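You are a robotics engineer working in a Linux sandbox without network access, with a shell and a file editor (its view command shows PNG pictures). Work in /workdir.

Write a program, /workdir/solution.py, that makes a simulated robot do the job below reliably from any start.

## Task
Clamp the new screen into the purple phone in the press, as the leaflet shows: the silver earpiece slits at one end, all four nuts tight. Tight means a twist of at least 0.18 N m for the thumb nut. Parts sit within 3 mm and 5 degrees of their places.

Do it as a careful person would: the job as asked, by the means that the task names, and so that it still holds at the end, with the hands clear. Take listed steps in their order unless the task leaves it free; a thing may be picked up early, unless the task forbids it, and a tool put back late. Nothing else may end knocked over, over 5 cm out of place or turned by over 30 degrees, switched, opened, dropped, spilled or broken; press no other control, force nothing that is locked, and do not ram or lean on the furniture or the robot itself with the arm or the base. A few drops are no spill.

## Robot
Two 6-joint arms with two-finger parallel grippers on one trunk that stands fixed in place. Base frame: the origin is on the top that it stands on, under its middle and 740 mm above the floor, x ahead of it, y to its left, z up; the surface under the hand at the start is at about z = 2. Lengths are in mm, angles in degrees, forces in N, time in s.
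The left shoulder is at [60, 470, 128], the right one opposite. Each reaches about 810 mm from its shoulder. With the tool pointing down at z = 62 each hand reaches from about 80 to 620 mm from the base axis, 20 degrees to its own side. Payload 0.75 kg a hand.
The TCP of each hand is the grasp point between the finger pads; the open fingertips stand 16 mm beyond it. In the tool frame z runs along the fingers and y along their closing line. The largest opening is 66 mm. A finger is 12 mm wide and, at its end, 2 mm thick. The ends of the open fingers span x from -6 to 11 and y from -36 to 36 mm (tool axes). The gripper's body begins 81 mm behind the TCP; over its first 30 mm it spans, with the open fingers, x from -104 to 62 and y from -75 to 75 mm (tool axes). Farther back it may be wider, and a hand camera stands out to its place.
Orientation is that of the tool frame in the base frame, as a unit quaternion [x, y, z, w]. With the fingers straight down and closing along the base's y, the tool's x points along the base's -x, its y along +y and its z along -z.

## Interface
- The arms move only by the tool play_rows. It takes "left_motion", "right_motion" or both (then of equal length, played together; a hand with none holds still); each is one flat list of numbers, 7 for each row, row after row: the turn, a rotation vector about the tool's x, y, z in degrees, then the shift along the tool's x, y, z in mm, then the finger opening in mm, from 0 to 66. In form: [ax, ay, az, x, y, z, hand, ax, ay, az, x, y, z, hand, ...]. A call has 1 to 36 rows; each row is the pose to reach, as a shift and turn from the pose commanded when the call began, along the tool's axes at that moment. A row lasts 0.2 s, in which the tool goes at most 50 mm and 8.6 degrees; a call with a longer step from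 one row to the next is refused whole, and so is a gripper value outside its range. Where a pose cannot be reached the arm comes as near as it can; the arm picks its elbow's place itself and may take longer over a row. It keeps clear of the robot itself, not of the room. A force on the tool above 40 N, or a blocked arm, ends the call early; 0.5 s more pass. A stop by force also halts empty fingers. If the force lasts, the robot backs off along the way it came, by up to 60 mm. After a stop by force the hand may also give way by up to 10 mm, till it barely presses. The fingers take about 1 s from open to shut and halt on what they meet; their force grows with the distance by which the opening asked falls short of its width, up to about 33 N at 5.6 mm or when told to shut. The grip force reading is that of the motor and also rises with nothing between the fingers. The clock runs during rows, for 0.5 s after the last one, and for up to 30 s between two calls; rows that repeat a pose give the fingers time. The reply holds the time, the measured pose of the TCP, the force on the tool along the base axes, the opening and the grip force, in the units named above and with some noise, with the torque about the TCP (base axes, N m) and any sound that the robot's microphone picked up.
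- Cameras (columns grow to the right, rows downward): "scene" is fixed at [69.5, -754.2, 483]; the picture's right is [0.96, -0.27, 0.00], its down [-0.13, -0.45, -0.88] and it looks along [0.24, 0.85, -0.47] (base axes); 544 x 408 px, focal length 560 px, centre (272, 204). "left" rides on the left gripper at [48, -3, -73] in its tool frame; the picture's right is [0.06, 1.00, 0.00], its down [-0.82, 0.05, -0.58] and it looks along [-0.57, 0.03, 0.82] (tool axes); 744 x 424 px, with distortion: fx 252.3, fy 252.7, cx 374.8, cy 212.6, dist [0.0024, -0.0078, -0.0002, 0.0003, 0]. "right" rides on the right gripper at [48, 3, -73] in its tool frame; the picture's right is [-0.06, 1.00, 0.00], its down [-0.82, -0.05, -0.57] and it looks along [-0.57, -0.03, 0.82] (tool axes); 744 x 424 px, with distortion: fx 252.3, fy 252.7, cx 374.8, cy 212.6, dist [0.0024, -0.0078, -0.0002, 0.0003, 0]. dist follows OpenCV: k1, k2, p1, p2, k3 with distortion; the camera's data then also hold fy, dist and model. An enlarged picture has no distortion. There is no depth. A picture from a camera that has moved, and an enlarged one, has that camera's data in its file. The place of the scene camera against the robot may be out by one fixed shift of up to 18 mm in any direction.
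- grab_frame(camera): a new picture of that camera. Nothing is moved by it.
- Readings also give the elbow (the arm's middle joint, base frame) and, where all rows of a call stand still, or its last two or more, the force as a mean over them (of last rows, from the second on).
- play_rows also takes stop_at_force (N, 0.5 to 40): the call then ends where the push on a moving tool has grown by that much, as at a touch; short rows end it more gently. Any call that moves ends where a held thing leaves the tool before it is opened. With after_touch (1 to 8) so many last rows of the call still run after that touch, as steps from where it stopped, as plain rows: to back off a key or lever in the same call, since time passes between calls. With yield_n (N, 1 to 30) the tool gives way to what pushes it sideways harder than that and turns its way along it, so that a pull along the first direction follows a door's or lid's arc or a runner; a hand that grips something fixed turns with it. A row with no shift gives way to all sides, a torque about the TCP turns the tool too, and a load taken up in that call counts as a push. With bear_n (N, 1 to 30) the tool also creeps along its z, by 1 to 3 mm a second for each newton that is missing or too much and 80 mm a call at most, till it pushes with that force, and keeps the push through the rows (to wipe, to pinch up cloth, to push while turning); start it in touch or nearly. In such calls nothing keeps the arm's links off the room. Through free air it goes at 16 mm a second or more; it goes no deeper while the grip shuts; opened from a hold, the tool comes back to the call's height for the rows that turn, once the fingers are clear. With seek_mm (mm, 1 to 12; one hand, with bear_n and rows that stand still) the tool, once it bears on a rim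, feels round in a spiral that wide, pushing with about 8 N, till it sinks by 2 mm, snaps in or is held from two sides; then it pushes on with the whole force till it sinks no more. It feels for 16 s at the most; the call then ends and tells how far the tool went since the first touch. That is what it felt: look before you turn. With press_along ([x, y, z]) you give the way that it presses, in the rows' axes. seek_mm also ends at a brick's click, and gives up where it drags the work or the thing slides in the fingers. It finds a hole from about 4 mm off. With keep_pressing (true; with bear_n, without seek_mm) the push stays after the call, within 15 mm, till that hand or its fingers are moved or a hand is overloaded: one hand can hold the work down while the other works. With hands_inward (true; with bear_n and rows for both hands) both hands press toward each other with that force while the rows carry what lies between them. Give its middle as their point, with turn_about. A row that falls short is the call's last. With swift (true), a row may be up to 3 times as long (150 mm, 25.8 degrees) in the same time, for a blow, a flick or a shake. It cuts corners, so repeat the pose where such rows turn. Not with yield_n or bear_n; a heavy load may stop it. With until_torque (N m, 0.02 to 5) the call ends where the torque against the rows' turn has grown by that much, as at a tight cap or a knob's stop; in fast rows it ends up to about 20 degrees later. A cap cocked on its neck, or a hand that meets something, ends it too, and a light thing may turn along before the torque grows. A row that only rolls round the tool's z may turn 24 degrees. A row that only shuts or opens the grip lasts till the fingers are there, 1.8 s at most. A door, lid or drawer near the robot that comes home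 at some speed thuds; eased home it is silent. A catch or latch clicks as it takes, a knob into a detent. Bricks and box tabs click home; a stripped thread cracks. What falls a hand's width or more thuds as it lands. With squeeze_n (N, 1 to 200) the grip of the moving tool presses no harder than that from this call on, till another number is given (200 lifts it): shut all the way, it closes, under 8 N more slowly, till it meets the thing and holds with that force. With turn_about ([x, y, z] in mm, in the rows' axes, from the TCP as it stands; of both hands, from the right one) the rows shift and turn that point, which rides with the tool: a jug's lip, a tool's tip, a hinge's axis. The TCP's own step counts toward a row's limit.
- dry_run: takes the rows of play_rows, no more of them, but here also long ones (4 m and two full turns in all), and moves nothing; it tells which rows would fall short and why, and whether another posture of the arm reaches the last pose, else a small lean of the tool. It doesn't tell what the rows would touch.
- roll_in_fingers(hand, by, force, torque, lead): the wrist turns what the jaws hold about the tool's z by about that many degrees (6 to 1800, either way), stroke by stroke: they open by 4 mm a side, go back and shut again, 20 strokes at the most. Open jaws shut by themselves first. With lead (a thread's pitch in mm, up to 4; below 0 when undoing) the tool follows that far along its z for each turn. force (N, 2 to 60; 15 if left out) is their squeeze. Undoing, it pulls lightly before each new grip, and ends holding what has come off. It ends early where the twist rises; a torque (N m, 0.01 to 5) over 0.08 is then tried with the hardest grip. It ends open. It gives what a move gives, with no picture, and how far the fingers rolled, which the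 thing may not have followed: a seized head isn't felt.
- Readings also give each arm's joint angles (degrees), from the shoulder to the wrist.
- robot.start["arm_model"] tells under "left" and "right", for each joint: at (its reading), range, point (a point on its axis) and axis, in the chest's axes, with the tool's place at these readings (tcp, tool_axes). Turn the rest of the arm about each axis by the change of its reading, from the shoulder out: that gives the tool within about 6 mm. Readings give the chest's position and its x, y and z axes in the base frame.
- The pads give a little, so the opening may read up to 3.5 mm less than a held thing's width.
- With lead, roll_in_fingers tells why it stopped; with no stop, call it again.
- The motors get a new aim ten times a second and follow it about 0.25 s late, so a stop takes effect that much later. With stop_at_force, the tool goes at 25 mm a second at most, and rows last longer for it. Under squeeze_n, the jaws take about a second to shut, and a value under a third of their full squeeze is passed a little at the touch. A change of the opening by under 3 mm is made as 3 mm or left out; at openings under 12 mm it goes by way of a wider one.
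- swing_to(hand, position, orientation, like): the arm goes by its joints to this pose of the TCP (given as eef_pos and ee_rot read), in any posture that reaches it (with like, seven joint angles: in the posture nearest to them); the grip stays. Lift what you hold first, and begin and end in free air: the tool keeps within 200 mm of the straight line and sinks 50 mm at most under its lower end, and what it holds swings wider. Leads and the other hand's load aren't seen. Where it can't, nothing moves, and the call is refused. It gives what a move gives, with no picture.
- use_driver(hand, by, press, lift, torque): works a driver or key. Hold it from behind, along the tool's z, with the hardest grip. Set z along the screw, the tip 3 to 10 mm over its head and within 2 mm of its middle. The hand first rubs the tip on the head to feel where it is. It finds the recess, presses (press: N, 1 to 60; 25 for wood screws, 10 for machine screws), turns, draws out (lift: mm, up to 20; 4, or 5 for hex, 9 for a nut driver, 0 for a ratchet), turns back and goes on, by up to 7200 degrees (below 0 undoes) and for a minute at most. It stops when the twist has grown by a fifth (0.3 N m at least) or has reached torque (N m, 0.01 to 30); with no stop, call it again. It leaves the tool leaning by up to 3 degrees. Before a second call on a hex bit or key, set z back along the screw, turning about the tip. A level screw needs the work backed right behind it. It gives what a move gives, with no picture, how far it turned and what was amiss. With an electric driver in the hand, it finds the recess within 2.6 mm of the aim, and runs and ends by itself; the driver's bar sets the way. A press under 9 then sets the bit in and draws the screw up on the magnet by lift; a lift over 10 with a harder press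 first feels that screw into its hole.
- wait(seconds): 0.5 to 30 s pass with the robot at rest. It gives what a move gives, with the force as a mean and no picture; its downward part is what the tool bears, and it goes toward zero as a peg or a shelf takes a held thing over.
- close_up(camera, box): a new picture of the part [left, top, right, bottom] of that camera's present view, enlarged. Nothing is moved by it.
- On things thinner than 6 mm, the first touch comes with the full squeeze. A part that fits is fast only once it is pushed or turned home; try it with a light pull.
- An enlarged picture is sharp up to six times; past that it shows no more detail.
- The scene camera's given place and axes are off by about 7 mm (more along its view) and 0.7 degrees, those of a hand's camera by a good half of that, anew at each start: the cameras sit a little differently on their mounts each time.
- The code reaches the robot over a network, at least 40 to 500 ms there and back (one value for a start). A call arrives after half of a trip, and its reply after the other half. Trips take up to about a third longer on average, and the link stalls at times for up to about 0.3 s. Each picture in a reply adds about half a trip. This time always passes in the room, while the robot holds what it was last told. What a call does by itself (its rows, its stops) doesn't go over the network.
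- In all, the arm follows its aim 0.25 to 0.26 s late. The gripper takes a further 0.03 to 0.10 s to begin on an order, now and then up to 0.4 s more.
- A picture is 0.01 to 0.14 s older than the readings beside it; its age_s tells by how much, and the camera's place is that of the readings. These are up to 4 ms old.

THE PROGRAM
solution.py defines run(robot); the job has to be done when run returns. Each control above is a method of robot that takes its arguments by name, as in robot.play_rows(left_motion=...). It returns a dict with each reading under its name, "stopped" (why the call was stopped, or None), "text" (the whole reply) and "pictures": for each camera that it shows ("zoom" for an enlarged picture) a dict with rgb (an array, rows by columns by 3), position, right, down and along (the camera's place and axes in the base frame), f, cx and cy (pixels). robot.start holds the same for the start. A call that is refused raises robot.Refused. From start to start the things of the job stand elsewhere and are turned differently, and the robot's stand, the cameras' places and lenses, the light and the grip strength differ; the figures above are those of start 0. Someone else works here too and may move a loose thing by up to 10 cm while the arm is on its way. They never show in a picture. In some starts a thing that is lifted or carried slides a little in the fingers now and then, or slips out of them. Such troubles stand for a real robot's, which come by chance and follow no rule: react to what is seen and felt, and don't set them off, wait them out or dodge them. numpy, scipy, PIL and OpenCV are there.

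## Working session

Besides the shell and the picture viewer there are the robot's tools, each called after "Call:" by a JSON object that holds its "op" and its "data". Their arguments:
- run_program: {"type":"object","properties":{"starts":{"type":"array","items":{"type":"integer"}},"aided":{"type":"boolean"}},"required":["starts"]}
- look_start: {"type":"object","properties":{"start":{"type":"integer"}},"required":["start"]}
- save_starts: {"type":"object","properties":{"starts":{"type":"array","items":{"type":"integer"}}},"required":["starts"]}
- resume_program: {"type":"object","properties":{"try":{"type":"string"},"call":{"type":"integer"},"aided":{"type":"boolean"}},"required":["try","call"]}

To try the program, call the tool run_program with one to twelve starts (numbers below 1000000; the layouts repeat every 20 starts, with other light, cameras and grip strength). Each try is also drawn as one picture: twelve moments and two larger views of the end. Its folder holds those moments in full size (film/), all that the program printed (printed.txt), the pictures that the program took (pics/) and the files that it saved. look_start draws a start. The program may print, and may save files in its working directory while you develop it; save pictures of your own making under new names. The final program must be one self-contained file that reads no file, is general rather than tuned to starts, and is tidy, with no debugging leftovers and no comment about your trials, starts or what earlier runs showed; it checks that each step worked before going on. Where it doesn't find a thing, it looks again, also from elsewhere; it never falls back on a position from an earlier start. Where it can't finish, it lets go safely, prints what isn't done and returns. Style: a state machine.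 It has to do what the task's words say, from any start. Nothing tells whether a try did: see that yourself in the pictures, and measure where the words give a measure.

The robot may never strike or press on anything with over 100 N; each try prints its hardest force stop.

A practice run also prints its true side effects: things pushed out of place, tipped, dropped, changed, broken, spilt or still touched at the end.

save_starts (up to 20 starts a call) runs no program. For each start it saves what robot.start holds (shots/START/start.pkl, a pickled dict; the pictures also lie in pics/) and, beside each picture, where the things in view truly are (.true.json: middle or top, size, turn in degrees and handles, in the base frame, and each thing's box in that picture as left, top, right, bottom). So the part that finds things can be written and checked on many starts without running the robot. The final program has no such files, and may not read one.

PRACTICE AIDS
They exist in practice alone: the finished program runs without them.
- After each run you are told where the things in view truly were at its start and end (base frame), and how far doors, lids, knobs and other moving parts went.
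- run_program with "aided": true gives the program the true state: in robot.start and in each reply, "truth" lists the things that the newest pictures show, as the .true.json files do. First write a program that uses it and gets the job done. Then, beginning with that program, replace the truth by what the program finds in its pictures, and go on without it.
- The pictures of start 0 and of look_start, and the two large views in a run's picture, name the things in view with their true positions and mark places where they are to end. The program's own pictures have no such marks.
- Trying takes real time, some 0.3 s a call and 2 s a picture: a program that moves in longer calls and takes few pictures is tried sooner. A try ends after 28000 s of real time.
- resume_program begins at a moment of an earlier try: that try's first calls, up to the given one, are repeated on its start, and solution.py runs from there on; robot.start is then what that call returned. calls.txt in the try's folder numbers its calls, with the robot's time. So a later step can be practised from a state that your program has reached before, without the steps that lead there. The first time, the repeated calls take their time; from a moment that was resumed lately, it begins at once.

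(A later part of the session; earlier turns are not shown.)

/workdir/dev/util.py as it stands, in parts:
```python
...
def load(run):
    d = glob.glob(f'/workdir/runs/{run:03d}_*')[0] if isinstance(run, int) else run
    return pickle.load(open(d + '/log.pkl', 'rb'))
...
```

```bash
cd /workdir; cat dev/lib.py dev/util.py dev/base1.py dev/t_fing.py dev/t_fing3.py dev/t_cal2.py dev/t_cal3.py
```

```text
import sys, glob, pickle, json, os
for f in sorted(glob.glob('/workdir/src/[a-d]_*.py')): exec(compile(open(f).read(), f, 'exec'))
from util import load, pic, sheet, show
np.set_printoptions(precision=2, suppress=True, linewidth=200)
def cam_read(p): return pose(Rotation.from_matrix(np.c_[p['right'], p['down'], p['along']]).as_matrix(), p['position'])
def drawn(shot, items, scale=1):
    im = np.clip(shot.image, 0, 255).astype(np.uint8).copy()
    im[shot.masked > 0] = (im[shot.masked > 0] * 0.7 + np.array([0, 0, 60])).astype(np.uint8)
    if scale != 1: im = cv2.resize(im, None, fx=scale, fy=scale, interpolation=cv2.INTER_CUBIC)
    for shape, frame in items:
        t = Trace(shot, shape, frame).search(2)
        for u, ok, d in zip(t.pixels, t.found, t.offset):
            u = (u + 0.5) * scale - 0.5
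            cv2.circle(im, tuple(int(a) for a in np.round(u * 16)), 20, (0, 255, 0) if ok and abs(d) < 1 else (255, 0, 255) if ok else (0, 120, 255), -1, cv2.LINE_AA, 4)
    return im
from scipy.optimize import least_squares
def bundle(groups, build, par, free, reaches=(8, 4, 2, 2), spread=(1e3,) * 6, verbose=True):
    """groups: list of [frame, shots, extra]; build(par, extra) -> Shape with a constant number of points"""
    par = dict(par); prior = np.diag(1 / np.array(spread, float) ** 2); g0 = [g[0].copy() for g in groups]
    for reach in reaches:
        data = []; cache = {}
        for g in groups:
            ts = []
            for s in g[1]:
                key = getattr(s, 'g', g[2])
                if key not in cache:
                    sh = build(par, key); dP = []
                    for k in free:
                        p2 = dict(par); p2[k] += 1e-5; s2 = build(p2, key)
                        if len(s2.points) != len(sh.points): p2[k] -= 2e-5; dP.append((sh.points - build(p2, key).points) / 1e-5)
                        else: dP.append((s2.points - sh.points) / 1e-5)
                    cache[key] = sh, np.array(dP).reshape(len(free), len(sh.points), 3)
                sh, dP = cache[key]
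                t = Trace(s, sh, g[0]).search(reach)
                eye = apply(inverse(g[0]), s.eye); keep = sh.visible_from(eye); keep[keep] = s.shows(apply(g[0], sh.points[keep]))
                t.dP = dP[:, keep]; t.P0 = t.points.copy(); ts.append(t)
            data.append(ts)
        xp = np.zeros(len(free)); G = len(groups); n = 6 * G + len(free)
        for sweep in range(5):
            H = np.eye(n) * 1e-3; b = np.zeros(n); allr = []
            for gi, (g, ts) in enumerate(zip(groups, data)):
                idx = np.r_[6 * gi:6 * gi + 6, 6 * G:n]
                for t in ts:
                    t.points = t.P0 + np.einsum('k,knj->nj', xp, t.dP)
                    r, J = t.equations(g[0]); Jp = np.einsum('nj,knj->nk', J[:, 3:] @ g[0][:3, :3], t.dP[:, t.found]); J = np.c_[J, Jp]
                    w = 1 / (1 + (r / max(reach / (1.5 + sweep), 0.5)) ** 2) ** 2
                    H[np.ix_(idx, idx)] += J.T @ (w[:, None] * J); b[idx] += J.T @ (w * r); allr.append(r)
                H[6 * gi:6 * gi + 6, 6 * gi:6 * gi + 6] += prior; b[6 * gi:6 * gi + 6] += prior @ gap_between(g[0], g0[gi])
            x = -np.linalg.solve(H, b); xp += x[6 * G:]
            for gi, g in enumerate(groups): g[0] = nudged(g[0], x[6 * gi:6 * gi + 6])
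        for k, d in zip(free, xp): par[k] += d
        r = np.concatenate(allr)
    sd = np.sqrt(np.diag(np.linalg.inv(H)))[6 * G:] * 0.4
    if verbose: print(len(r), 'med', np.median(np.abs(r)).round(3), 'inl', (np.abs(r) < 1).mean().round(2), ' '.join(f'{k}={par[k]:.3f}({s:.2f})' for k, s in zip(free, sd)))
    return par
import pickle, cv2, numpy as np, glob, json
def load(run):
    d = glob.glob(f'/workdir/runs/{run:03d}_*')[0] if isinstance(run, int) else run
    return pickle.load(open(d + '/log.pkl', 'rb'))
def pic(e):
    p = dict(next(iter(e['r']['pictures'].values())))
    p['rgb'] = cv2.imdecode(p['rgb'], 1)[:, :, ::-1].copy()
    return p
def sheet(ims, path, cols=2, labels=None, scale=1):
    h = max(i.shape[0] for i in ims); w = max(i.shape[1] for i in ims)
    rows = -(-len(ims) // cols)
    m = np.zeros((rows * h, cols * w, 3), np.uint8)
    for k, i in enumerate(ims):
        r, c = divmod(k, cols)
        m[r * h:r * h + i.shape[0], c * w:c * w + i.shape[1]] = i[:, :, ::-1]
        if labels is not None:
            cv2.putText(m, str(labels[k]), (c * w + 4, r * h + 16), 0, 0.55, (0, 0, 0), 3); cv2.putText(m, str(labels[k]), (c * w + 4, r * h + 16), 0, 0.55, (0, 255, 255), 1)
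    if scale != 1: m = cv2.resize(m, None, fx=scale, fy=scale, interpolation=cv2.INTER_AREA)
    cv2.imwrite(path, m)
def show(L, idx, path='/workdir/tmp/a.png', cols=2, scale=1):
    sheet([pic(L[i])['rgb'] for i in idx], path, cols, idx, scale)
import numpy as np, cv2, pickle, time
from scipy.spatial.transform import Rotation as Rot
np.set_printoptions(precision=2, suppress=True, linewidth=200)
LOG = []
def call(robot, name, tag=None, **kw):
    t0 = time.time()
    r = getattr(robot, name)(**kw)
    e = {k: v for k, v in r.items() if k != 'pictures'}
    e['pictures'] = {c: dict(p) for c, p in r.get('pictures', {}).items()}
    for c, p in e['pictures'].items():
        p['rgb'] = cv2.imencode('.png', p['rgb'][:, :, ::-1])[1]
    LOG.append(dict(name=name, kw=kw, tag=tag, r=e, dt=time.time() - t0))
    return r
def dump():
    pickle.dump(LOG, open('log.pkl', 'wb'))
def rz(a):
    c, s = np.cos(np.radians(a)), np.sin(np.radians(a)); return np.array([[c, -s, 0], [s, c, 0], [0, 0, 1.]])
def ry(a):
    c, s = np.cos(np.radians(a)), np.sin(np.radians(a)); return np.array([[c, 0, s], [0, 1., 0], [-s, 0, c]])
def rx(a):
    c, s = np.cos(np.radians(a)), np.sin(np.radians(a)); return np.array([[1., 0, 0], [0, c, -s], [0, s, c]])
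def pose(R, p):
    T = np.eye(4); T[:3, :3] = R; T[:3, 3] = p; return T
def inv(T):
    return pose(T[:3, :3].T, -T[:3, :3].T @ T[:3, 3])
def down(p, yaw=0, pitch=0, roll=0):
    return pose(rz(yaw) @ ry(180 + pitch) @ rx(roll), p)
UP, FORE, HAND = np.array([59.5, 0, 300.]), 300., 199.75
def fk(sh, q):
    A = rz(q[0]) @ ry(q[1]); B = A @ ry(q[2]); R = B @ rz(q[3]) @ ry(q[4]) @ rz(q[5])
    return pose(R, sh + A @ UP + FORE * B[:, 2] + HAND * R[:, 2])
def ik(sh, T):
    w = T[:3, 3] - HAND * T[:3, 2] - sh
    a, d = np.linalg.norm(UP), np.linalg.norm(w)
    c = (d * d - a * a - FORE ** 2) / (2 * a * FORE)
    if abs(c) > 1: return None
    bend = np.arccos(c); off = np.arctan2(UP[0], UP[2])
    q0 = np.arctan2(w[1], w[0])
    q1 = np.arctan2(np.hypot(w[0], w[1]), w[2]) - np.arctan2(FORE * np.sin(bend), a + FORE * c) - off
    q = np.degrees([q0, q1, bend + off])
    M = (rz(q[0]) @ ry(q[1] + q[2])).T @ T[:3, :3]
    return np.r_[q, np.degrees([np.arctan2(M[1, 2], M[0, 2]), np.arccos(M[2, 2]), np.arctan2(M[2, 1], -M[2, 0])])]
class Arm:
    def __init__(s, robot, h):
        s.robot, s.h = robot, h
        s.sh = np.array([60, 470 if h == 'left' else -470, 128.])
        s.read(robot.start); s.qc = s.q.copy(); s.g = 66
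    def read(s, r):
        s.T = pose(Rot.from_quat(r[s.h + '_ee_rot']).as_matrix(), r[s.h + '_eef_pos']); s.q = ik(s.sh, s.T); s.r = r
    def play(s, qs, tag=None, gs=None, **kw):
        for k in range(0, len(qs), 36):
            part = qs[k:k + 36]
            B = inv(fk(s.sh, s.qc)); rows = []
            for i, q in enumerate(part):
                D = B @ fk(s.sh, q)
                rows += list(Rot.from_matrix(D[:3, :3]).as_rotvec(degrees=True)) + list(D[:3, 3]) + [s.g if gs is None else gs[k + i]]
            r = call(s.robot, 'play_rows', tag=dict(h=s.h, qs=np.array(part), q0=s.qc, tag=tag), **{s.h + '_motion': [float(v) for v in rows]}, **kw)
            s.qc = np.array(part[-1]); s.read(r)
            odd = [(k, v) for k, v in r.items() if not k.startswith(('left_', 'right_', 'chest', 'text', 'pictures', 'truth')) and 'joints allow' not in k and v is not None]
            print(s.h, tag, 'q', s.q, 'cmd-read', s.qc - s.q, 'F', r[s.h + '_force'], odd, round(LOG[-1]['dt'], 1))
        return r
    def swing(s, T):
        r = call(s.robot, 'swing_to', tag=dict(h=s.h, T=T), hand=s.h, position=[float(v) for v in T[:3, 3]], orientation=[float(v) for v in Rot.from_matrix(T[:3, :3]).as_quat()])
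        s.qc = ik(s.sh, T); s.read(r)
        print('swing', s.qc - s.q, r['t'], LOG[-1]['dt'], r['text'][-300:])
    def go(s, T, hold=1, tag=None, g=None):
        if g is not None: s.g = g
        q = ik(s.sh, T); A = fk(s.sh, s.qc)
        n = int(max(1, np.ceil(np.linalg.norm(T[:3, 3] - A[:3, 3]) / 40), np.ceil(np.abs(Rot.from_matrix(A[:3, :3].T @ T[:3, :3]).magnitude()) * 57.3 / 7), np.ceil(abs((q[5] - q[0]) - (s.qc[5] - s.qc[0])) / 7)))
        qs = [s.qc + (q - s.qc) * i / n for i in range(1, n + 1)]
        qs = qs + [q] * hold
        for k in range(0, len(qs), 20):
            r = s.play(qs[k:k + 20], tag)
        return r
def zoom_at(robot, h, pic, P, size_mm, tag=None, dp=(0, 0)):
    d = np.array(P, float) - pic['position']
    z = d @ pic['along']
    u = pic['cx'] + pic['f'] * (d @ pic['right']) / z + dp[0]; v = pic['cy'] + pic['f'] * (d @ pic['down']) / z + dp[1]
    hh = max(424 / 12, pic['f'] * size_mm / z / 2); hw = hh * 744 / 424
    hw = min(hw, 372); hh = min(hh, 212)
    u = np.clip(u, hw, 744 - hw); v = np.clip(v, hh, 424 - hh)
    return call(robot, 'close_up', tag=tag, camera=h, box=[float(u - hw), float(v - hh), float(u + hw), float(v + hh)])
from lib import *
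def mount(h):
    s = 1 if h == 'left' else -1
    R = np.array([[0.0593 * s, -0.8174, -0.5729], [0.9982, 0.0491 * s, 0.0332 * s], [0.001 * s, -0.5739, 0.8189]])
    return pose(Rotation.from_matrix(R).as_matrix(), [48, -3 * s, -73])
def fingers(p, g):
    sh = Shape((0, 0, 16)); F = (-UP, -UP)
    for s in (1, -1):
        y = s * (g / 2 * p['k'] + p['y0'])
        sh.edge((p['xa'] - 1, y, 16), (-p['xa'] + 1, y + s * p['yb'], 16 + p['zb']), F, 0.99, 'tip')
        B = np.array((-6, y + s * p['y2'], 16)); d = np.array((p['a'], s * p['b'], -1))
        sh.edge(B + 1.5 * d, B + 35 * d, F, 2.0, 'inner')
        C = np.array((6, y + s * p['t'], 16)); d = np.array((p['c'], s * p['d'], -1))
        sh.edge(C + 1.5 * d, C + 25 * d, F, 2.0, 'outer')
    return sh
if __name__ == '__main__':
  for run in ['006_start0'] + [f'007_start{s}' for s in (0, 1, 3, 6, 7, 12)]:
    L = load('../runs/' + run); g = {}
    for i, e in enumerate(L):
        if 'left_grip_width' in e['r']: g = {h: e['r'][h + '_grip_width'] for h in ('left', 'right')}
        if e['tag'] == 'fingers' and e['name'] == 'close_up':
            h = e['kw']['camera']; p = pic(e); sh = Shot(p, 1, mount(h))
            m = (sh.image.max(2) < 75).astype(np.uint8)
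            print(run, i, h, g[h], sh.pixels(np.array([[6, -g[h] / 2, 16], [-6, -g[h] / 2, 16], [6, g[h] / 2, 16], [-6, g[h] / 2, 16]])).round(0).tolist())
from t_fing import *
def fingers(p, g):
    sh = Shape((0, 0, 0)); F = (-UP, -UP)
    for s in (1, -1):
        y = s * (g / 2 * p['k'] + p['y0']); w = p['w']
        sh.edge((4.2, y, 0), (-4.2, y + s * p['yb'], 0), F, 0.83, 'tip')
        sh.edge((w, y + s * 0.3, 0), (w, y + s * 1.35, 0), F, 0.5, 'end')
        B = np.array((-w, y + s * p['y2'], 0)); d = np.array((p['a'], s * p['b'], -1))
        for t in np.arange(1.5, 34, 2): sh.edge(B + t * d, B + (t + .1) * d, F, 2.0, 'inner')
        C = np.array((w, y + s * p['t'], 0)); d = np.array((p['c'], s * p['d'], -1))
        for t in np.arange(1.5, 24, 1.5): sh.edge(C + t * d, C + (t + .1) * d, F, 2.0, 'outer')
    return sh
par = dict(k=1, y0=0, w=5, yb=0, y2=0, a=-0.1, b=0.0, t=1.7, c=0.15, d=0.4)
G = pickle.load(open('../tmp/fing.pkl', 'rb'))
ax = mount('left')[:3, 2]
g0 = [[flat(*(-11 * ax + [0, 0, 16])), G[0][2] + G[1][2], None]]
par = bundle(g0, fingers, par, ['y0', 'w', 'a', 'b', 't', 'c', 'd'], reaches=(12, 8, 4, 2), spread=(.05, .05, .05, 9, 9, 9)); print(gap_between(g0[0][0], flat(z=16)))
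groups = []
for run, h, ss in G[1:]:
    s = ss[0]; ax = mount(h)[:3, 2]; sh = fingers(par, s.g); best = []
    for t in np.arange(-24, 24.1, 1.5):
        X = flat(*(t * ax + [0, 0, 16]))
        # slide in the picture plane
        sc, Y = match(Shot.__new__(Shot) if False else s, sh, [X], 16, 0.5)[0] if False else (None, None)
        slopes = s.slopes(3); tr = Trace(s, sh, X); span = 40
        pad = np.pad(slopes, ((span + 1,) * 2, (span + 1,) * 2, (0, 0))); win = np.lib.stride_tricks.sliding_window_view(pad, (2 * span + 1,) * 2, (0, 1))
        c, r = np.round((tr.pixels + .5) / 3 + .5).astype(int).T; n = tr.normals
        v = np.einsum('nk,nkij->nij', np.c_[n[:, 0] ** 2 - n[:, 1] ** 2, 2 * n[:, 0] * n[:, 1]].astype(np.float32), win[r, c]); sc = (v.clip(0) ** 2).sum(0) / (len(c) + 5)
        b = np.unravel_index(np.argmax(sc), sc.shape); d = apply(inverse(s.camera), X[:3, 3])[2]
        best.append((sc[b], flat(*(s.camera[:3, :2] @ ((np.array(b[::-1]) - span) * 3 * d / s.f))) @ X))
    best.sort(key=lambda b: -b[0]); f = Fit([s], sh, best[0][1], (.3, .3, .3, 9, 9, 9))
    print(run, h, round(best[0][0], 2), round(f.quality, 2), gap_between(f.frame, flat(z=16)))
    groups.append([pose(np.eye(3), f.frame[:3, 3]), ss, None])
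par = bundle(groups, fingers, par, ['k', 'y0', 'w', 'a', 'b', 't', 'c', 'd', 'y2', 'yb'], reaches=(6, 4, 2, 2), spread=(.4, .4, .4, 9, 9, 9))
for g, (run, h, ss) in zip(groups, G[1:]):
    d = gap_between(g[0], flat(z=16)); print(run, h, d, 'cam axes', mount(h)[:3, :3].T @ d[3:])
sheet([drawn(s, [(fingers(par, s.g), g[0])]) for g in groups[1:5] for s in g[1]], '../tmp/a.png', 2)
pickle.dump({(run, h): g[0] for g, (run, h, ss) in zip(groups, G[1:])}, open('../tmp/tips.pkl', 'wb'))
from t_fing import *
from base1 import fk, ik
TIPS = pickle.load(open('../tmp/tips.pkl', 'rb'))
def mask_fingers(shot, tips, g):
    for s in (1, -1):
        y = g / 2
        pts = np.array([(6, y - .8, 1), (-6, y - .8, 1), (-6 - .364 * 40, y - .8 + 4, -40), (6 + .183 * 40, y + 2.4 + .474 * 40, -40), (6 + .183 * 40, y + 50, -40), (6, y + 2.4, 1)]) * [1, s, 1]
        a, b, inner, knee, wide, c = shot.pixels(apply(tips, pts))
        far = [b + 12 * (inner - b), knee + 12 * (wide - knee) + 12 * (inner - b), knee + 12 * (wide - knee)]
        cv2.fillPoly(shot.masked, [np.round([a, b, *far, knee, c]).astype(np.int32)], 1)
def press(p, _=None):
    sh = Shape()
    sh.prism(rounded(p['L'], p['W'], p['r'], steps=3), -p['H'], 0, 6)
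    sh.ring(rounded(p['Lo'], p['Wo'], p['ro'], steps=3), p['zo'], 4, 'line')
    for sx in (1, -1):
        for sy in (1, -1):
            b = (sx * p['bx'], sy * p['by']); q = (sx * p['px'], sy * p['py'])
            sh.ring(polygon(p['br0'], 10, b), p['bh'], 2, 'mark', 'bolt')
            sh.walls(polygon(p['br'], 24, b), p['bh'] - 14.5, p['bh'] - 2.3, 3, 'bolt').solid(polygon(p['br'] - .1, 8, b), 0, p['bh'] - 1.5)
            sh.ring(rounded(p['ps'], p['ps'], 0, q), p['ph'], 1.5, 'mark', 'peg')
    return sh
PAR = dict(L=199.46, W=129.53, r=6, H=14, Lo=126, Wo=59.9, ro=6.95, zo=0, bx=32.16, by=46.23, bh=49.8, br0=2.0, br=3.02, px=71, py=37.9, ph=8.8, ps=3.8)
if __name__ == '__main__':
  import time
  P = press(PAR); res = {}
  for st in (0, 1, 3, 6, 7, 12):
    L = load(f'../runs/007_start{st}')
    th = {t['name']: t for t in L[0]['r'].get('truth', [])} or {t['name']: t for t in json.load(open(f'../shots/{st}/pics/000_scene.true.json'))['things']}
    C = (np.array(th['base pad']['centre']) + th['new screen']['centre']) / 2 - [127, 22, -4]
    ims = []; res[st] = []
    for i, e in enumerate(L):
        if e['tag'] != 'cal': continue
        t0 = time.time()
        h = e['kw']['camera']; p = pic(e); cam = cam_read(p); tool = cam @ inverse(mount(h))
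        sh = np.array([60, 470 if h == 'left' else -470, 128.]); d = unit((cam[:3, 3] - sh) * [1, 1, 0]); a = np.cross(UP, d)
        tips = TIPS[(f'007_start{st}', h)]
        cam2 = nudged(tool, np.r_[a * 3.5, -d * 8 - 12 * UP]) @ flat(3, 0, 16) @ inverse(tips) @ mount(h)
        s = Shot(p, 1, cam2); mask_fingers(s, cam2 @ inverse(mount(h)) @ tips, 66)
        gs = [flat(C[0], C[1], 16 + dz, 90 + yaw) for dz in (0, -24, -12, 12, 24) for yaw in (-12, -8, -4, 0, 4, 8, 12)]
        ms = match(s, P, gs, 50, 3); best = None
        for sc, X in ms[:8]:
            f = Fit([s], P, X, (4, 4, 4, 20, 20, 20), reaches=(8, 5, 3, 2))
            if best is None or f.count * f.quality > best.count * best.quality: best = f
            if f.quality > .85: break
        f = best; W = cam @ inverse(cam2) @ f.frame
        print(st, h, i, cam[:3, 3].round(), round(ms[0][0], 2), f.count, round(f.quality, 2), 'line', round(f.share('line'), 2), vector_of(W[:3, :3] @ rz(-90)), W[:3, 3], round(time.time() - t0, 2), flush=True) if f.quality < .75 else None
        res[st].append((h, i, tool, inverse(cam2) @ f.frame, f.quality, f.count, cam2[:3, :3], f.information))
        ims.append(drawn(s, [(P, f.frame)]))
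    sheet(ims, f'../tmp/cal{st}.png', 4, scale=0.6)
  pickle.dump(res, open('../tmp/cal2.pkl', 'wb'))
from t_cal2 import *
res = pickle.load(open('../tmp/cal2.pkl', 'rb'))
SH = {'left': np.array([60, 470, 128.]), 'right': np.array([60, -470, 128.])}
def chain(q):
    A = rz(q[0]) @ ry(q[1]); B = A @ ry(q[2]); C = B @ rz(q[3]); D = C @ ry(q[4]); R = D @ rz(q[5])
    el = A @ [59.5, 0, 300]; wr = el + 300 * B[:, 2]
    return A, B, C, D, R, el, wr
def torques(q):
    A, B, C, D, R, el, wr = chain(q)
    ms = [(0.79, A @ [12, 0, 206]), (0.32, el + 106 * B[:, 2]), (0.41, el + 250 * B[:, 2]), (0.115, wr + 47 * R[:, 2]), (0.6, wr + R @ [0, 0, 110])]
    def tq(p, ax, k): return sum(m * np.cross(c - p, [0, 0, -9.81e-3]) @ ax for m, c in ms[k:])
    return np.array([0, tq(0 * el, A[:, 1], 0), tq(el, A[:, 1], 1), tq(wr, B[:, 2], 3), tq(wr, C[:, 1], 3), 0])
NAMES = 'a0 a1 a2 a3 a4 a5 b1 b2 b3 b4 mx my mz tx ty tz bx by sx sy sz l1 l2 k0 k1 k2 k3 k4 k5'.split()
def model(h, q, x):
    t = torques(q); d = x[:6] + np.r_[0, x[6:10], 0] * t + x[23:29] * (q - [0, 20, 90, 0, 70, 0]) / 100
    A, B, C, D, R, el, wr = chain(q + d)
    T = pose(R, el * (1 + x[21] / 300) + (300 + x[22]) * B[:, 2] + 199.75 * R[:, 2])
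    return pose(turn_of([x[16], x[17], 0]), SH[h] + x[18:21]) @ T @ pose(turn_of(x[10:13]), x[13:16])
def camera(st, h, q, x): return model(h, q, x) @ flat(3, 0, 16) @ inverse(pose(np.eye(3), TIPS[(f'007_start{st}', h)][:3, 3])) @ mount(h)
def solve(st, obs, sig, x0=None):
    n = len(sig); act = np.where(sig > 0)[0]
    def unpack(v):
        xs = {}
        for k, h in enumerate(('left', 'right')):
            x = np.zeros(n); x[act] = v[3 + k * len(act):3 + (k + 1) * len(act)]; xs[h] = x
        return xs, flat(v[0], v[1], 16, v[2])
    def f(v, split=False):
        xs, P = unpack(v); out = []
        for o in obs:
            X = camera(st, o['h'], o['q'], xs[o['h']]) @ o['X']
            g = gap_between(X, P); Rm = X[:3, :3].T
            out.append(o['L'] @ np.r_[Rm @ g[:3], Rm @ g[3:]])
        if split: return np.array(out)
        return np.r_[np.concatenate(out), v[3:] / np.tile(sig[act], 2)]
    v = np.r_[220, 60, 90, np.zeros(2 * len(act))]
    for it in range(6):
        r = f(v); J = np.array([(f(v + 1e-4 * e) - r) / 1e-4 for e in np.eye(len(v))]).T
        w = np.ones(len(r))
        if it > 1: m = np.linalg.norm(r[:6 * len(obs)].reshape(-1, 6), axis=1); w[:6 * len(obs)] = np.repeat(1 / (1 + (m / 4) ** 2), 6)
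        v = v - np.linalg.solve(J.T @ (w[:, None] * J), J.T @ (w * r))
    return (*unpack(v), f(v, True))
def entry(h, i, q, X, Xw, info, qual):
    B = np.kron(np.eye(2), Xw[:3, :3]); I = B.T @ info @ B
    cov = np.linalg.inv(I + 1e-6 * np.eye(6)) + np.diag([.03] * 3 + [.15] * 3) ** 2
    return dict(h=h, i=i, q=q, X=X, L=np.linalg.cholesky(np.linalg.inv(cov)).T, qual=qual)
BASE = np.array([2] * 6 + [.5, .5, .5, .5] + [.4, .4, .4, 1, 1, 1] + [0] * 13)
if __name__ == '__main__':
    P = press(PAR); allobs = {}
    for st in res:
        L = load(f'../runs/007_start{st}')
        obs = [entry(h, i, ik(SH[h], tool), X, pose(R, [0, 0, 0]) @ X, info, ql) for h, i, tool, X, ql, cnt, R, info in res[st]]
        for rnd in range(2):
            xs, W, r = solve(st, [o for o in obs if o['qual'] > .8], BASE)
            new = []
            for o in obs:
                cam = camera(st, o['h'], o['q'], xs[o['h']]); s = Shot(pic(L[o['i']]), 1, cam)
                mask_fingers(s, cam @ inverse(mount(o['h'])) @ TIPS[(f'007_start{st}', o['h'])], 66)
                f = Fit([s], P, W, (1, 1, 1, 5, 5, 5), reaches=(4, 3, 2))
                new.append(entry(o['h'], o['i'], o['q'], inverse(cam) @ f.frame, f.frame, f.information, f.quality)); new[-1]['gap'] = gap_between(f.frame, W)
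            obs = new
        print(st, W[:2, 3], yaw_of(W), 'rms', np.sqrt((r ** 2).mean()).round(2))
        for h in xs: print('  ', h, xs[h][:16])
        if st in (0,):
            for o in obs: print('    ', o['h'], o['q'].round(), round(o['qual'], 2), o['gap'])
        allobs[st] = obs
    pickle.dump(allobs, open('../tmp/cal3.pkl', 'wb'))
```

```bash
cd /workdir; cat dev/t_parts.py dev/t_parts2.py dev/t_parts3.py; cat solution.py | tail -60; ls shots shots/0 shots/0/pics; python3 -c "
import json
d=json.load(open('shots/0/pics/000_scene.true.json'))
print(d.keys())
for t in d['things']: print(t)
"
```

```text
from t_cal3 import *
def sig(**kw):
    s = np.zeros(len(NAMES)); s[:6] = 2; s[13:16] = 1.5; s[10:13] = .4
    for k, v in kw.items(): s[NAMES.index(k)] = v
    return s
if not os.path.exists('../tmp/x0.pkl'):
    allobs = pickle.load(open('../tmp/cal3.pkl', 'rb'))
    pickle.dump(solve(0, [o for o in allobs[0] if o['qual'] > .8], sig(bx=1, by=1, b1=.1, b2=.1, b3=.3, b4=.3))[:2], open('../tmp/x0.pkl', 'wb'))
XS, WP = pickle.load(open('../tmp/x0.pkl', 'rb'))
def shot(L, i, g=66):
    e = L[i]; h = e['kw']['camera']; p = pic(e); q = ik(SH[h], cam_read(p) @ inverse(mount(h))); cam = camera(0, h, q, XS[h])
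    s = Shot(p, 1, cam); mask_fingers(s, cam @ inverse(mount(h)) @ TIPS[('007_start0', h)], g); return s
def stop(p, _=None):
    o, i, e, H = p['o'], p['i'], p['e'], p['H']; sh = Shape((-6, -6, H))
    L = np.array([(o, o), (-e, o), (-e, -i), (-i, -i), (-i, -e), (o, -e)])
    sh.ring(L, H, 1.5).ring(L, 0, 1.5, 'foot').ring(rounded(p['hole'], p['hole'], 0), H, 1.5, 'mark', 'hole')
    sh.solid(rounded(o + e, o + i, 0, ((o - e) / 2, (o - i) / 2)), 0, H).solid(rounded(o + i, o + e, 0, ((o - i) / 2, (o - e) / 2)), 0, H)
    return sh
def ring(p, n):
    sh = Shape((0, 0, p['H'])); o = polygon(p['R'], n)
    return sh.prism(o, 0, p['H'], 1.3).walls(o, 1, p['H'] - 1, 2).ring(polygon(p['r'], 20), p['H'], 2, 'mark', 'hole')
def slab(p, _=None):
    return Shape((0, 0, p['H'])).prism(rounded(p['L'], p['W'], p['r']), 0, p['H'], 4)
def run_fit(name, L, idx, build, par, free, guess, yaws, extra=None, reaches=(6, 4, 2, 2), single=False):
    ss = [shot(L, i) for i in idx]; sh = build(par, extra); groups = []
    for s in ss:
        m = match(s, sh, [flat(*guess, y) for y in yaws], 14, 0.6 if sh.radius < 30 else 1.2)
        f = max((Fit([s], sh, X, (3, 3, 5, 3, 3, 2)) for _, X in m[:3]), key=lambda f: f.quality); groups.append([f.frame, [s], extra])
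        print(name, round(m[0][0], 2), round(f.quality, 2), f.frame[:3, 3], vector_of(f.frame[:3, :3] @ rz(-yaw_of(f.frame))), round(yaw_of(f.frame), 1))
    par = bundle(groups, build, par, free, reaches, spread=(.5, .5, 5, 3, 3, 3))
    for g in groups: print('    ', g[0][:3, 3], vector_of(g[0][:3, :3] @ rz(-yaw_of(g[0]))), round(yaw_of(g[0]), 1))
    return par, groups, [drawn(g[1][0], [(build(par, extra), g[0])]) for g in groups]
if __name__ == '__main__':
    L6, L5 = load(6), load(5); ims = []
    th = {}
    for t in json.load(open('../shots/0/pics/000_scene.true.json'))['things']: print(t['name'], t['centre'], t.get('size'), t.get('turn', t.get('yaw')))
    p, g, im = run_fit('stop', L6, [51, 55, 59], stop, dict(o=7.2, i=7.2, e=19.8, H=11, hole=6.6), ['i', 'e', 'H', 'hole'], (361, 214, 2), range(0, 360, 6)); ims += im[:2]
    p, g, im = run_fit('spacer', L6, [80, 84], ring, dict(R=9, r=3.65, H=10), ['r'], (221, 287, 2), range(0, 18, 3), 20); ims += im[:1]
    p, g, im = run_fit('nut', L6, [96], ring, dict(R=13, r=3.25, H=14), ['r'], (457, 49, 2), range(0, 30, 3), 12); ims += im
    p, g, im = run_fit('red', L6, [88, 92], slab, dict(L=125, W=59, r=7, H=5), ['W', 'r'], (365, 111, 9), range(80, 100, 2)); ims += im[:1]
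    p, g, im = run_fit('phone', L6, [67, 71, 75], slab, dict(L=126, W=60, r=7, H=8), ['W', 'r'], (344, 328, 2), range(0, 180, 3)); ims += im[:1]
    p, g, im = run_fit('screen', L5, [126, 130], slab, dict(L=123, W=57, r=6, H=3), ['W', 'r'], (369, -32, 9), range(80, 100, 2)); ims += im[:1]
    p, g, im = run_fit('blue', L5, [142, 146], slab, dict(L=120, W=56, r=7, H=8), ['W', 'r'], (419, -248, 2), range(0, 180, 3)); ims += im[:1]
    sheet(ims, '../tmp/a.png', 2)
from t_parts import *
L6, L5 = load(6), load(5); ims = []
ss = [shot(L5, i) for i, e in enumerate(L5) if e['r']['pictures'] and e['tag'] == 'press' and e['kw']['camera'] == 'left']
print(len(ss), set(str(e['tag'])[:12] for e in L5 if e['r']['pictures']))
gs = []
for s in ss:
    if s.f < 253: gs.append([WP.copy(), [], None])
    else: gs[-1][1].append(s)
gs = [g for g in gs if g[1]]
for g in gs: g[0] = Fit(g[1], press(PAR), g[0], (1, 1, 1, 3, 3, 3), reaches=(12, 6, 3)).frame
par = bundle(gs, press, PAR, 'W r H Lo Wo ro zo bx by bh br0 br px py ph ps'.split(), (6, 4, 2, 2), spread=(1, 1, 1, 3, 3, 3))
for g in gs: print(gap_between(g[0], WP))
def stop(p, _=None):
    H = p['H']; sh = Shape((-6, -6, H)); o, o2, e, e2, i, i2 = (p[k] for k in 'o o2 e e2 i i2'.split()); e = 27 - o
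    L = np.array([(o, o2), (-e, o2), (-e, -i2), (-i, -i2), (-i, -e2), (o, -e2)])
    sh.ring(L, H, 1.5).ring(L, p['z0'], 1.5, 'foot').ring(rounded(p['hole'], p['hole'], 0), H, 1.5, 'mark', 'hole')
    sh.solid(rounded(o + e, o2 + i2, 0, ((o - e) / 2, (o2 - i2) / 2)), 0, H).solid(rounded(o + i, o2 + e2, 0, ((o - i) / 2, (o2 - e2) / 2)), 0, H)
    return sh
for idx, at in (([51, 55, 59], (363, 215, 0)), ([63], (276, 228, 0))):
    p, g, im = run_fit('stop', L6, idx, stop, dict(o=7.1, o2=7.1, i=7.2, i2=7.2, e=19.9, e2=19.9, H=11, z0=0, hole=6.6), ['o', 'o2', 'i', 'i2', 'e2', 'z0', 'hole'], at, range(0, 360, 6)); ims += im[:1]
def nut(p, n):
    sh = Shape((0, 0, 14)); o = polygon(p['R'], n)
    return sh.prism(o, p['z0'], 14, 1.3).walls(o, 6, 13, 2).ring(polygon(p['r'], 20), 14, 2, 'mark', 'hole')
p, g, im = run_fit('nut', L6, [96], nut, dict(R=13, r=3.3, z0=3.5), ['r', 'z0'], (457, 57, 0), range(0, 30, 3), 12); ims += im
# flat views of the phone, the screen and the plate
def flatview(s, X, z, half=(70, 36), k=5):
    x, y = np.meshgrid(np.arange(-half[0] * k, half[0] * k) / k, -np.arange(-half[1] * k, half[1] * k) / k)
    px = s.pixels(apply(X, np.dstack([x, y, 0 * x + z]))).astype(np.float32); im = cv2.remap(s.image, px[..., 0], px[..., 1], cv2.INTER_CUBIC).clip(0, 255).astype(np.uint8)
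    for u in range(-60, 61, 10): im[:6, (u + half[0]) * k] = (255, 0, 0)
    for u in range(-30, 31, 10): im[(u + half[1]) * k, :6] = (255, 0, 0)
    return im
p, g, im = run_fit('phone', L6, [67, 71, 75], slab, dict(L=126, W=60, r=7, H=8), ['W', 'r'], (338, 336, 0), range(260, 270, 3)); ims += [flatview(a[1][0], a[0], 6.5) for a in g]
p, g, im = run_fit('screen', L5, [126, 130], slab, dict(L=123, W=57, r=5.8, H=3), ['W', 'r'], (369, -25, 7), range(270, 280, 2)); ims += [flatview(a[1][0], a[0], 3) for a in g]
sheet(ims, '../tmp/a.png', 2)
from t_parts import *
L6, L5 = load(6), load(5); ims = []
def phone(p, _=None):
    sh = Shape((0, 0, 7)); o = rounded(p['L'], p['W'], p['r']); zf = p['zf']
    sh.ring(o, p['H'], 4).ring(o, p['z0'], 4, 'foot').solid(o, 0, zf - .2)
    sh.ring(rounded(p['bl'], p['bw'], 2, (p['bx'], 0), 1), zf, 4, 'mark', 'battery')
    sh.ring(rounded(p['sl'], p['sw'], 1.99, (p['sx'], 0), 2), p['zs'], 2, 'mark', 'slit')
    sh.edge((p['px'], -10, p['zs']), (p['px'], 10, p['zs']), (UP, UP), 3, 'slit')
    for s in (1, -1): sh.edge((50.5, s * p['py'], p['zs']), (56.5, s * p['py'], p['zs']), (UP, UP), 2, 'slit')
    return sh
par = dict(L=126, W=60, r=7, H=8, z0=0, zf=6, zs=6, bl=66, bw=43.5, bx=-6, sl=4.2, sw=18, sx=54.4, px=48.5, py=12.7)
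p, g, im = run_fit('phone', L6, [67, 71, 75], phone, par, 'W r z0 zf zs bl bw bx sl sw sx px py'.split(), (338, 336, 0), np.arange(262, 268, 1.5)); ims += im[:2]
def screen(p, _=None):
    return slab(p).ring(rounded(p['sl'], p['sw'], 1.99, (p['sx'], 0), 2), 3, 2, 'mark', 'slit')
p, g, im = run_fit('screen', L5, [126, 130], screen, dict(L=123, W=57, r=5.8, H=3, sl=4.2, sw=18.4, sx=54.4), 'W r sl sw sx'.split(), (369, -25, 7), range(270, 280, 2)); ims += im[:1]
def plate(p, _=None):
    sh = Shape((0, 0, p['t'])); o = rounded(p['L'], p['W'], 0)
    sh.ring(o, p['t'], 5).ring(o, 0, 5, 'foot')
    for sx in (1, -1):
        for sy in (1, -1): sh.ring(polygon(p['h'], 12, (sx * p['bx'], sy * p['by'])), p['t'], 3, 'mark', 'hole')
    k = polygon(p['R'], 24)
    return sh.ring(k, p['H'], 4, 'top', 'knob').ring(k, p['zk'], 4, 'foot', 'knobfoot').solid(k, p['zk'], p['H'])
p, g, im = run_fit('plate', L5, [118, 122], plate, dict(L=120, W=116, t=6, h=4, bx=32, by=46, R=15, H=35, zk=20), 'W t h bx by R H zk'.split(), (175, -224, 0), range(100, 125, 2), reaches=(10, 6, 4, 2, 2)); 
ims += [drawn(a[1][0], [(plate(p), a[0])], 2)[0:848, 250:1100] for a in g]
sheet(ims[:3], '../tmp/a.png', 2); sheet(ims[3:] + [cv2.resize(pic(L5[i])['rgb'], None, fx=2, fy=2, interpolation=cv2.INTER_CUBIC)[0:848, 250:1100] for i in (118, 122)], '../tmp/b.png', 2)
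            r = call(s.robot, 'play_rows', tag=dict(h=s.h, qs=np.array(part), q0=s.qc, tag=tag), **{s.h + '_motion': [float(v) for v in rows]}, **kw)
            s.qc = np.array(part[-1]); s.read(r)
            odd = [(k, v) for k, v in r.items() if not k.startswith(('left_', 'right_', 'chest', 'text', 'pictures', 'truth')) and 'joints allow' not in k and v is not None]
            print(s.h, tag, 'q', s.q, 'cmd-read', s.qc - s.q, 'F', r[s.h + '_force'], odd, round(LOG[-1]['dt'], 1))
        return r
    def swing(s, T):
        r = call(s.robot, 'swing_to', tag=dict(h=s.h, T=T), hand=s.h, position=[float(v) for v in T[:3, 3]], orientation=[float(v) for v in Rot.from_matrix(T[:3, :3]).as_quat()])
        s.qc = ik(s.sh, T); s.read(r)
        print('swing', s.qc - s.q, r['t'], LOG[-1]['dt'], r['text'][-300:])
    def go(s, T, hold=1, tag=None, g=None):
        if g is not None: s.g = g
        q = ik(s.sh, T); A = fk(s.sh, s.qc)
        n = int(max(1, np.ceil(np.linalg.norm(T[:3, 3] - A[:3, 3]) / 40), np.ceil(np.abs(Rot.from_matrix(A[:3, :3].T @ T[:3, :3]).magnitude()) * 57.3 / 7), np.ceil(abs((q[5] - q[0]) - (s.qc[5] - s.qc[0])) / 7)))
        qs = [s.qc + (q - s.qc) * i / n for i in range(1, n + 1)]
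        qs = qs + [q] * hold
        for k in range(0, len(qs), 20):
            r = s.play(qs[k:k + 20], tag)
        return r
def zoom_at(robot, h, pic, P, size_mm, tag=None, dp=(0, 0)):
    d = np.array(P, float) - pic['position']
    z = d @ pic['along']
    u = pic['cx'] + pic['f'] * (d @ pic['right']) / z + dp[0]; v = pic['cy'] + pic['f'] * (d @ pic['down']) / z + dp[1]
    hh = max(424 / 12, pic['f'] * size_mm / z / 2); hw = hh * 744 / 424
    hw = min(hw, 372); hh = min(hh, 212)
    u = np.clip(u, hw, 744 - hw); v = np.clip(v, hh, 424 - hh)
    return call(robot, 'close_up', tag=tag, camera=h, box=[float(u - hw), float(v - hh), float(u + hw), float(v + hh)])
def run(robot):
    L, R = Arm(robot, 'left'), Arm(robot, 'right')
    th = {t['name']: t for t in robot.start['truth']}
    C = (np.array(th['base pad']['centre']) + th['new screen']['centre']) / 2 - [127, 22, -4]
    def frame(h, tag=None):
        return call(robot, 'grab_frame', tag=tag, camera=h)['pictures'][h]
    try:
        R.swing(down([280, -330, 230], 30))
        for A, s in ((L, 1), (R, -1)):
            A.swing(down([280, 330 * s, 230], -30 * s))
            for x, y, z, dy, pitch in [(280, 330, 230, 0, 0), (150, 300, 200, 20, 0), (150, 280, 110, -10, 0), (270, 270, 100, 0, 0), (400, 280, 130, 10, 0), (390, 140, 130, -10, 0), (390, 110, 230, 0, -10), (300, 100, 130, 0, 0), (200, 130, 130, 0, 0), (230, 60, 140, 0, -15), (240, 60, 220, 30, 10), (300, 40, 140, 150, 0)]:
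                p = np.array([x, y * s, z]); yaw = np.degrees(np.arctan2(C[1] - p[1], C[0] - p[0])) + dy * s
                if np.hypot(*(p - C)[:2]) < 100: yaw = -90 * s + dy * s
                q0 = np.degrees(np.arctan2(p[1] - 470 * s, p[0] - 60))
                if abs((yaw - q0 + 180) % 360 - 180) > 160: yaw = q0 - 160 * s
                T = down(p, yaw, pitch); q = ik(A.sh, T)
                if q is None or q[4] > 120: continue
                A.go(T, hold=1)
                A.play([A.q + [0, -1, -0.6, 0, 0, 0]])
                frame(A.h, 'cal')
            A.go(down([280, 330 * s, 130], -30 * s))
            for g in (66, 30):
                A.g = g; A.play([A.qc] * 2)
                frame(A.h, 'fingers')
                call(robot, 'close_up', tag='fingers', camera=A.h, box=[250, 130, 500, 272])
            A.go(down([280, 330 * s, 230], -30 * s), g=66)
        L.go(down([250, 150, 150], -60))
        q0 = L.qc.copy(); dq = np.array([1, 1, -1.5, 1, 1, 1])
        for k in range(4):
            L.play([q0 - 2 * dq] * 2 + [q0] * 2, 'rep')
        for k in range(14):
            L.play([q0 + 0.12 * k * dq], 'ramp')
    finally:
        dump()
shots:
0
1
10
11
12
13
14
15
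16
17
18
19
2
3
4
5
6
7
8
9

shots/0:
pics
start.pkl

shots/0/pics:
000_left.json
000_left.png
000_left.true.json
000_right.json
000_right.png
000_right.true.json
000_scene.json
000_scene.png
000_scene.true.json
dict_keys(['time_s', 'things'])
{'name': 'corner stop', 'centre': [361.0, 214.0, 8.0], 'size': [27.0, 27.0, 11.0], 'yaw': -88.0, 'tilt': 0, 'foot_top_z': [2.0, 13.0], 'box': [269, 173, 284, 185]}
{'name': 'corner stop', 'centre': [437.0, 104.0, 8.0], 'size': [27.0, 27.0, 11.0], 'yaw': 122.0, 'tilt': 0, 'foot_top_z': [2.0, 13.0], 'box': [321, 192, 338, 206]}
{'name': 'corner stop', 'centre': [480.0, 288.0, 7.0], 'size': [27.0, 27.0, 11.0], 'yaw': -128.0, 'tilt': 5, 'foot_top_z': [0.0, 14.0], 'box': [311, 155, 327, 165]}
{'name': 'corner stop', 'centre': [276.0, 224.0, 8.0], 'size': [27.0, 27.0, 11.0], 'yaw': 40.0, 'tilt': 0, 'foot_top_z': [2.0, 13.0], 'box': [222, 175, 242, 187]}
{'name': 'base pad', 'centre': [365.0, 111.0, 12.0], 'size': [125.0, 59.0, 5.0], 'yaw': -88.0, 'tilt': 0, 'foot_top_z': [9.0, 14.0], 'box': [268, 183, 320, 218]}
{'name': 'glued phone body', 'centre': [344.0, 328.0, 6.0], 'size': [126.0, 60.0, 8.0], 'yaw': -96.0, 'tilt': 0, 'foot_top_z': [2.0, 10.0], 'box': [236, 146, 271, 173]}
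{'name': 'new screen', 'centre': [369.0, -32.0, 10.0], 'size': [123.0, 57.0, 3.0], 'yaw': -88.0, 'tilt': 0, 'foot_top_z': [9.0, 12.0], 'box': [294, 218, 354, 262]}
{'name': 'top pad', 'centre': [419.0, -248.0, 6.0], 'size': [120.0, 56.0, 8.0], 'yaw': 160.0, 'tilt': 0, 'foot_top_z': [2.0, 10.0], 'box': [368, 301, 467, 337]}
{'name': 'pressure plate', 'centre': [175.0, -229.0, 20.0], 'size': [120.0, 116.0, 35.0], 'yaw': -68.0, 'tilt': 0, 'foot_top_z': [2.0, 37.0], 'box': [176, 298, 297, 396]}
{'name': 'nylon spacer', 'centre': [444.0, 154.0, 7.0], 'size': [18.0, 18.0, 10.0], 'yaw': 106.0, 'tilt': 0, 'foot_top_z': [2.0, 12.0], 'box': [321, 183, 330, 192]}
{'name': 'nylon spacer', 'centre': [221.0, 287.0, 7.0], 'size': [18.0, 18.0, 10.0], 'yaw': -163.0, 'tilt': 0, 'foot_top_z': [2.0, 12.0], 'box': [194, 168, 204, 176]}
{'name': 'nylon spacer', 'centre': [244.0, -113.0, 7.0], 'size': [18.0, 18.0, 10.0], 'yaw': -107.0, 'tilt': 0, 'foot_top_z': [2.0, 12.0], 'box': [254, 274, 266, 287]}
{'name': 'nylon spacer', 'centre': [321.0, -198.0, 7.0], 'size': [18.0, 18.0, 10.0], 'yaw': -167.0, 'tilt': 0, 'foot_top_z': [2.0, 12.0], 'box': [325, 300, 339, 315]}
{'name': 'thumb nut', 'centre': [457.0, 49.0, 9.0], 'size': [26.0, 26.0, 14.0], 'yaw': -97.0, 'tilt': 0, 'foot_top_z': [2.0, 16.0], 'box': [346, 203, 361, 215]}
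{'name': 'thumb nut', 'centre': [460.0, -8.0, 9.0], 'size': [26.0, 26.0, 14.0], 'yaw': -85.0, 'tilt': 0, 'foot_top_z': [2.0, 16.0], 'box': [360, 218, 376, 231]}
{'name': 'thumb nut', 'centre': [448.0, -65.0, 9.0], 'size': [26.0, 26.0, 14.0], 'yaw': -121.0, 'tilt': 0, 'foot_top_z': [2.0, 16.0], 'box': [368, 235, 385, 249]}
```

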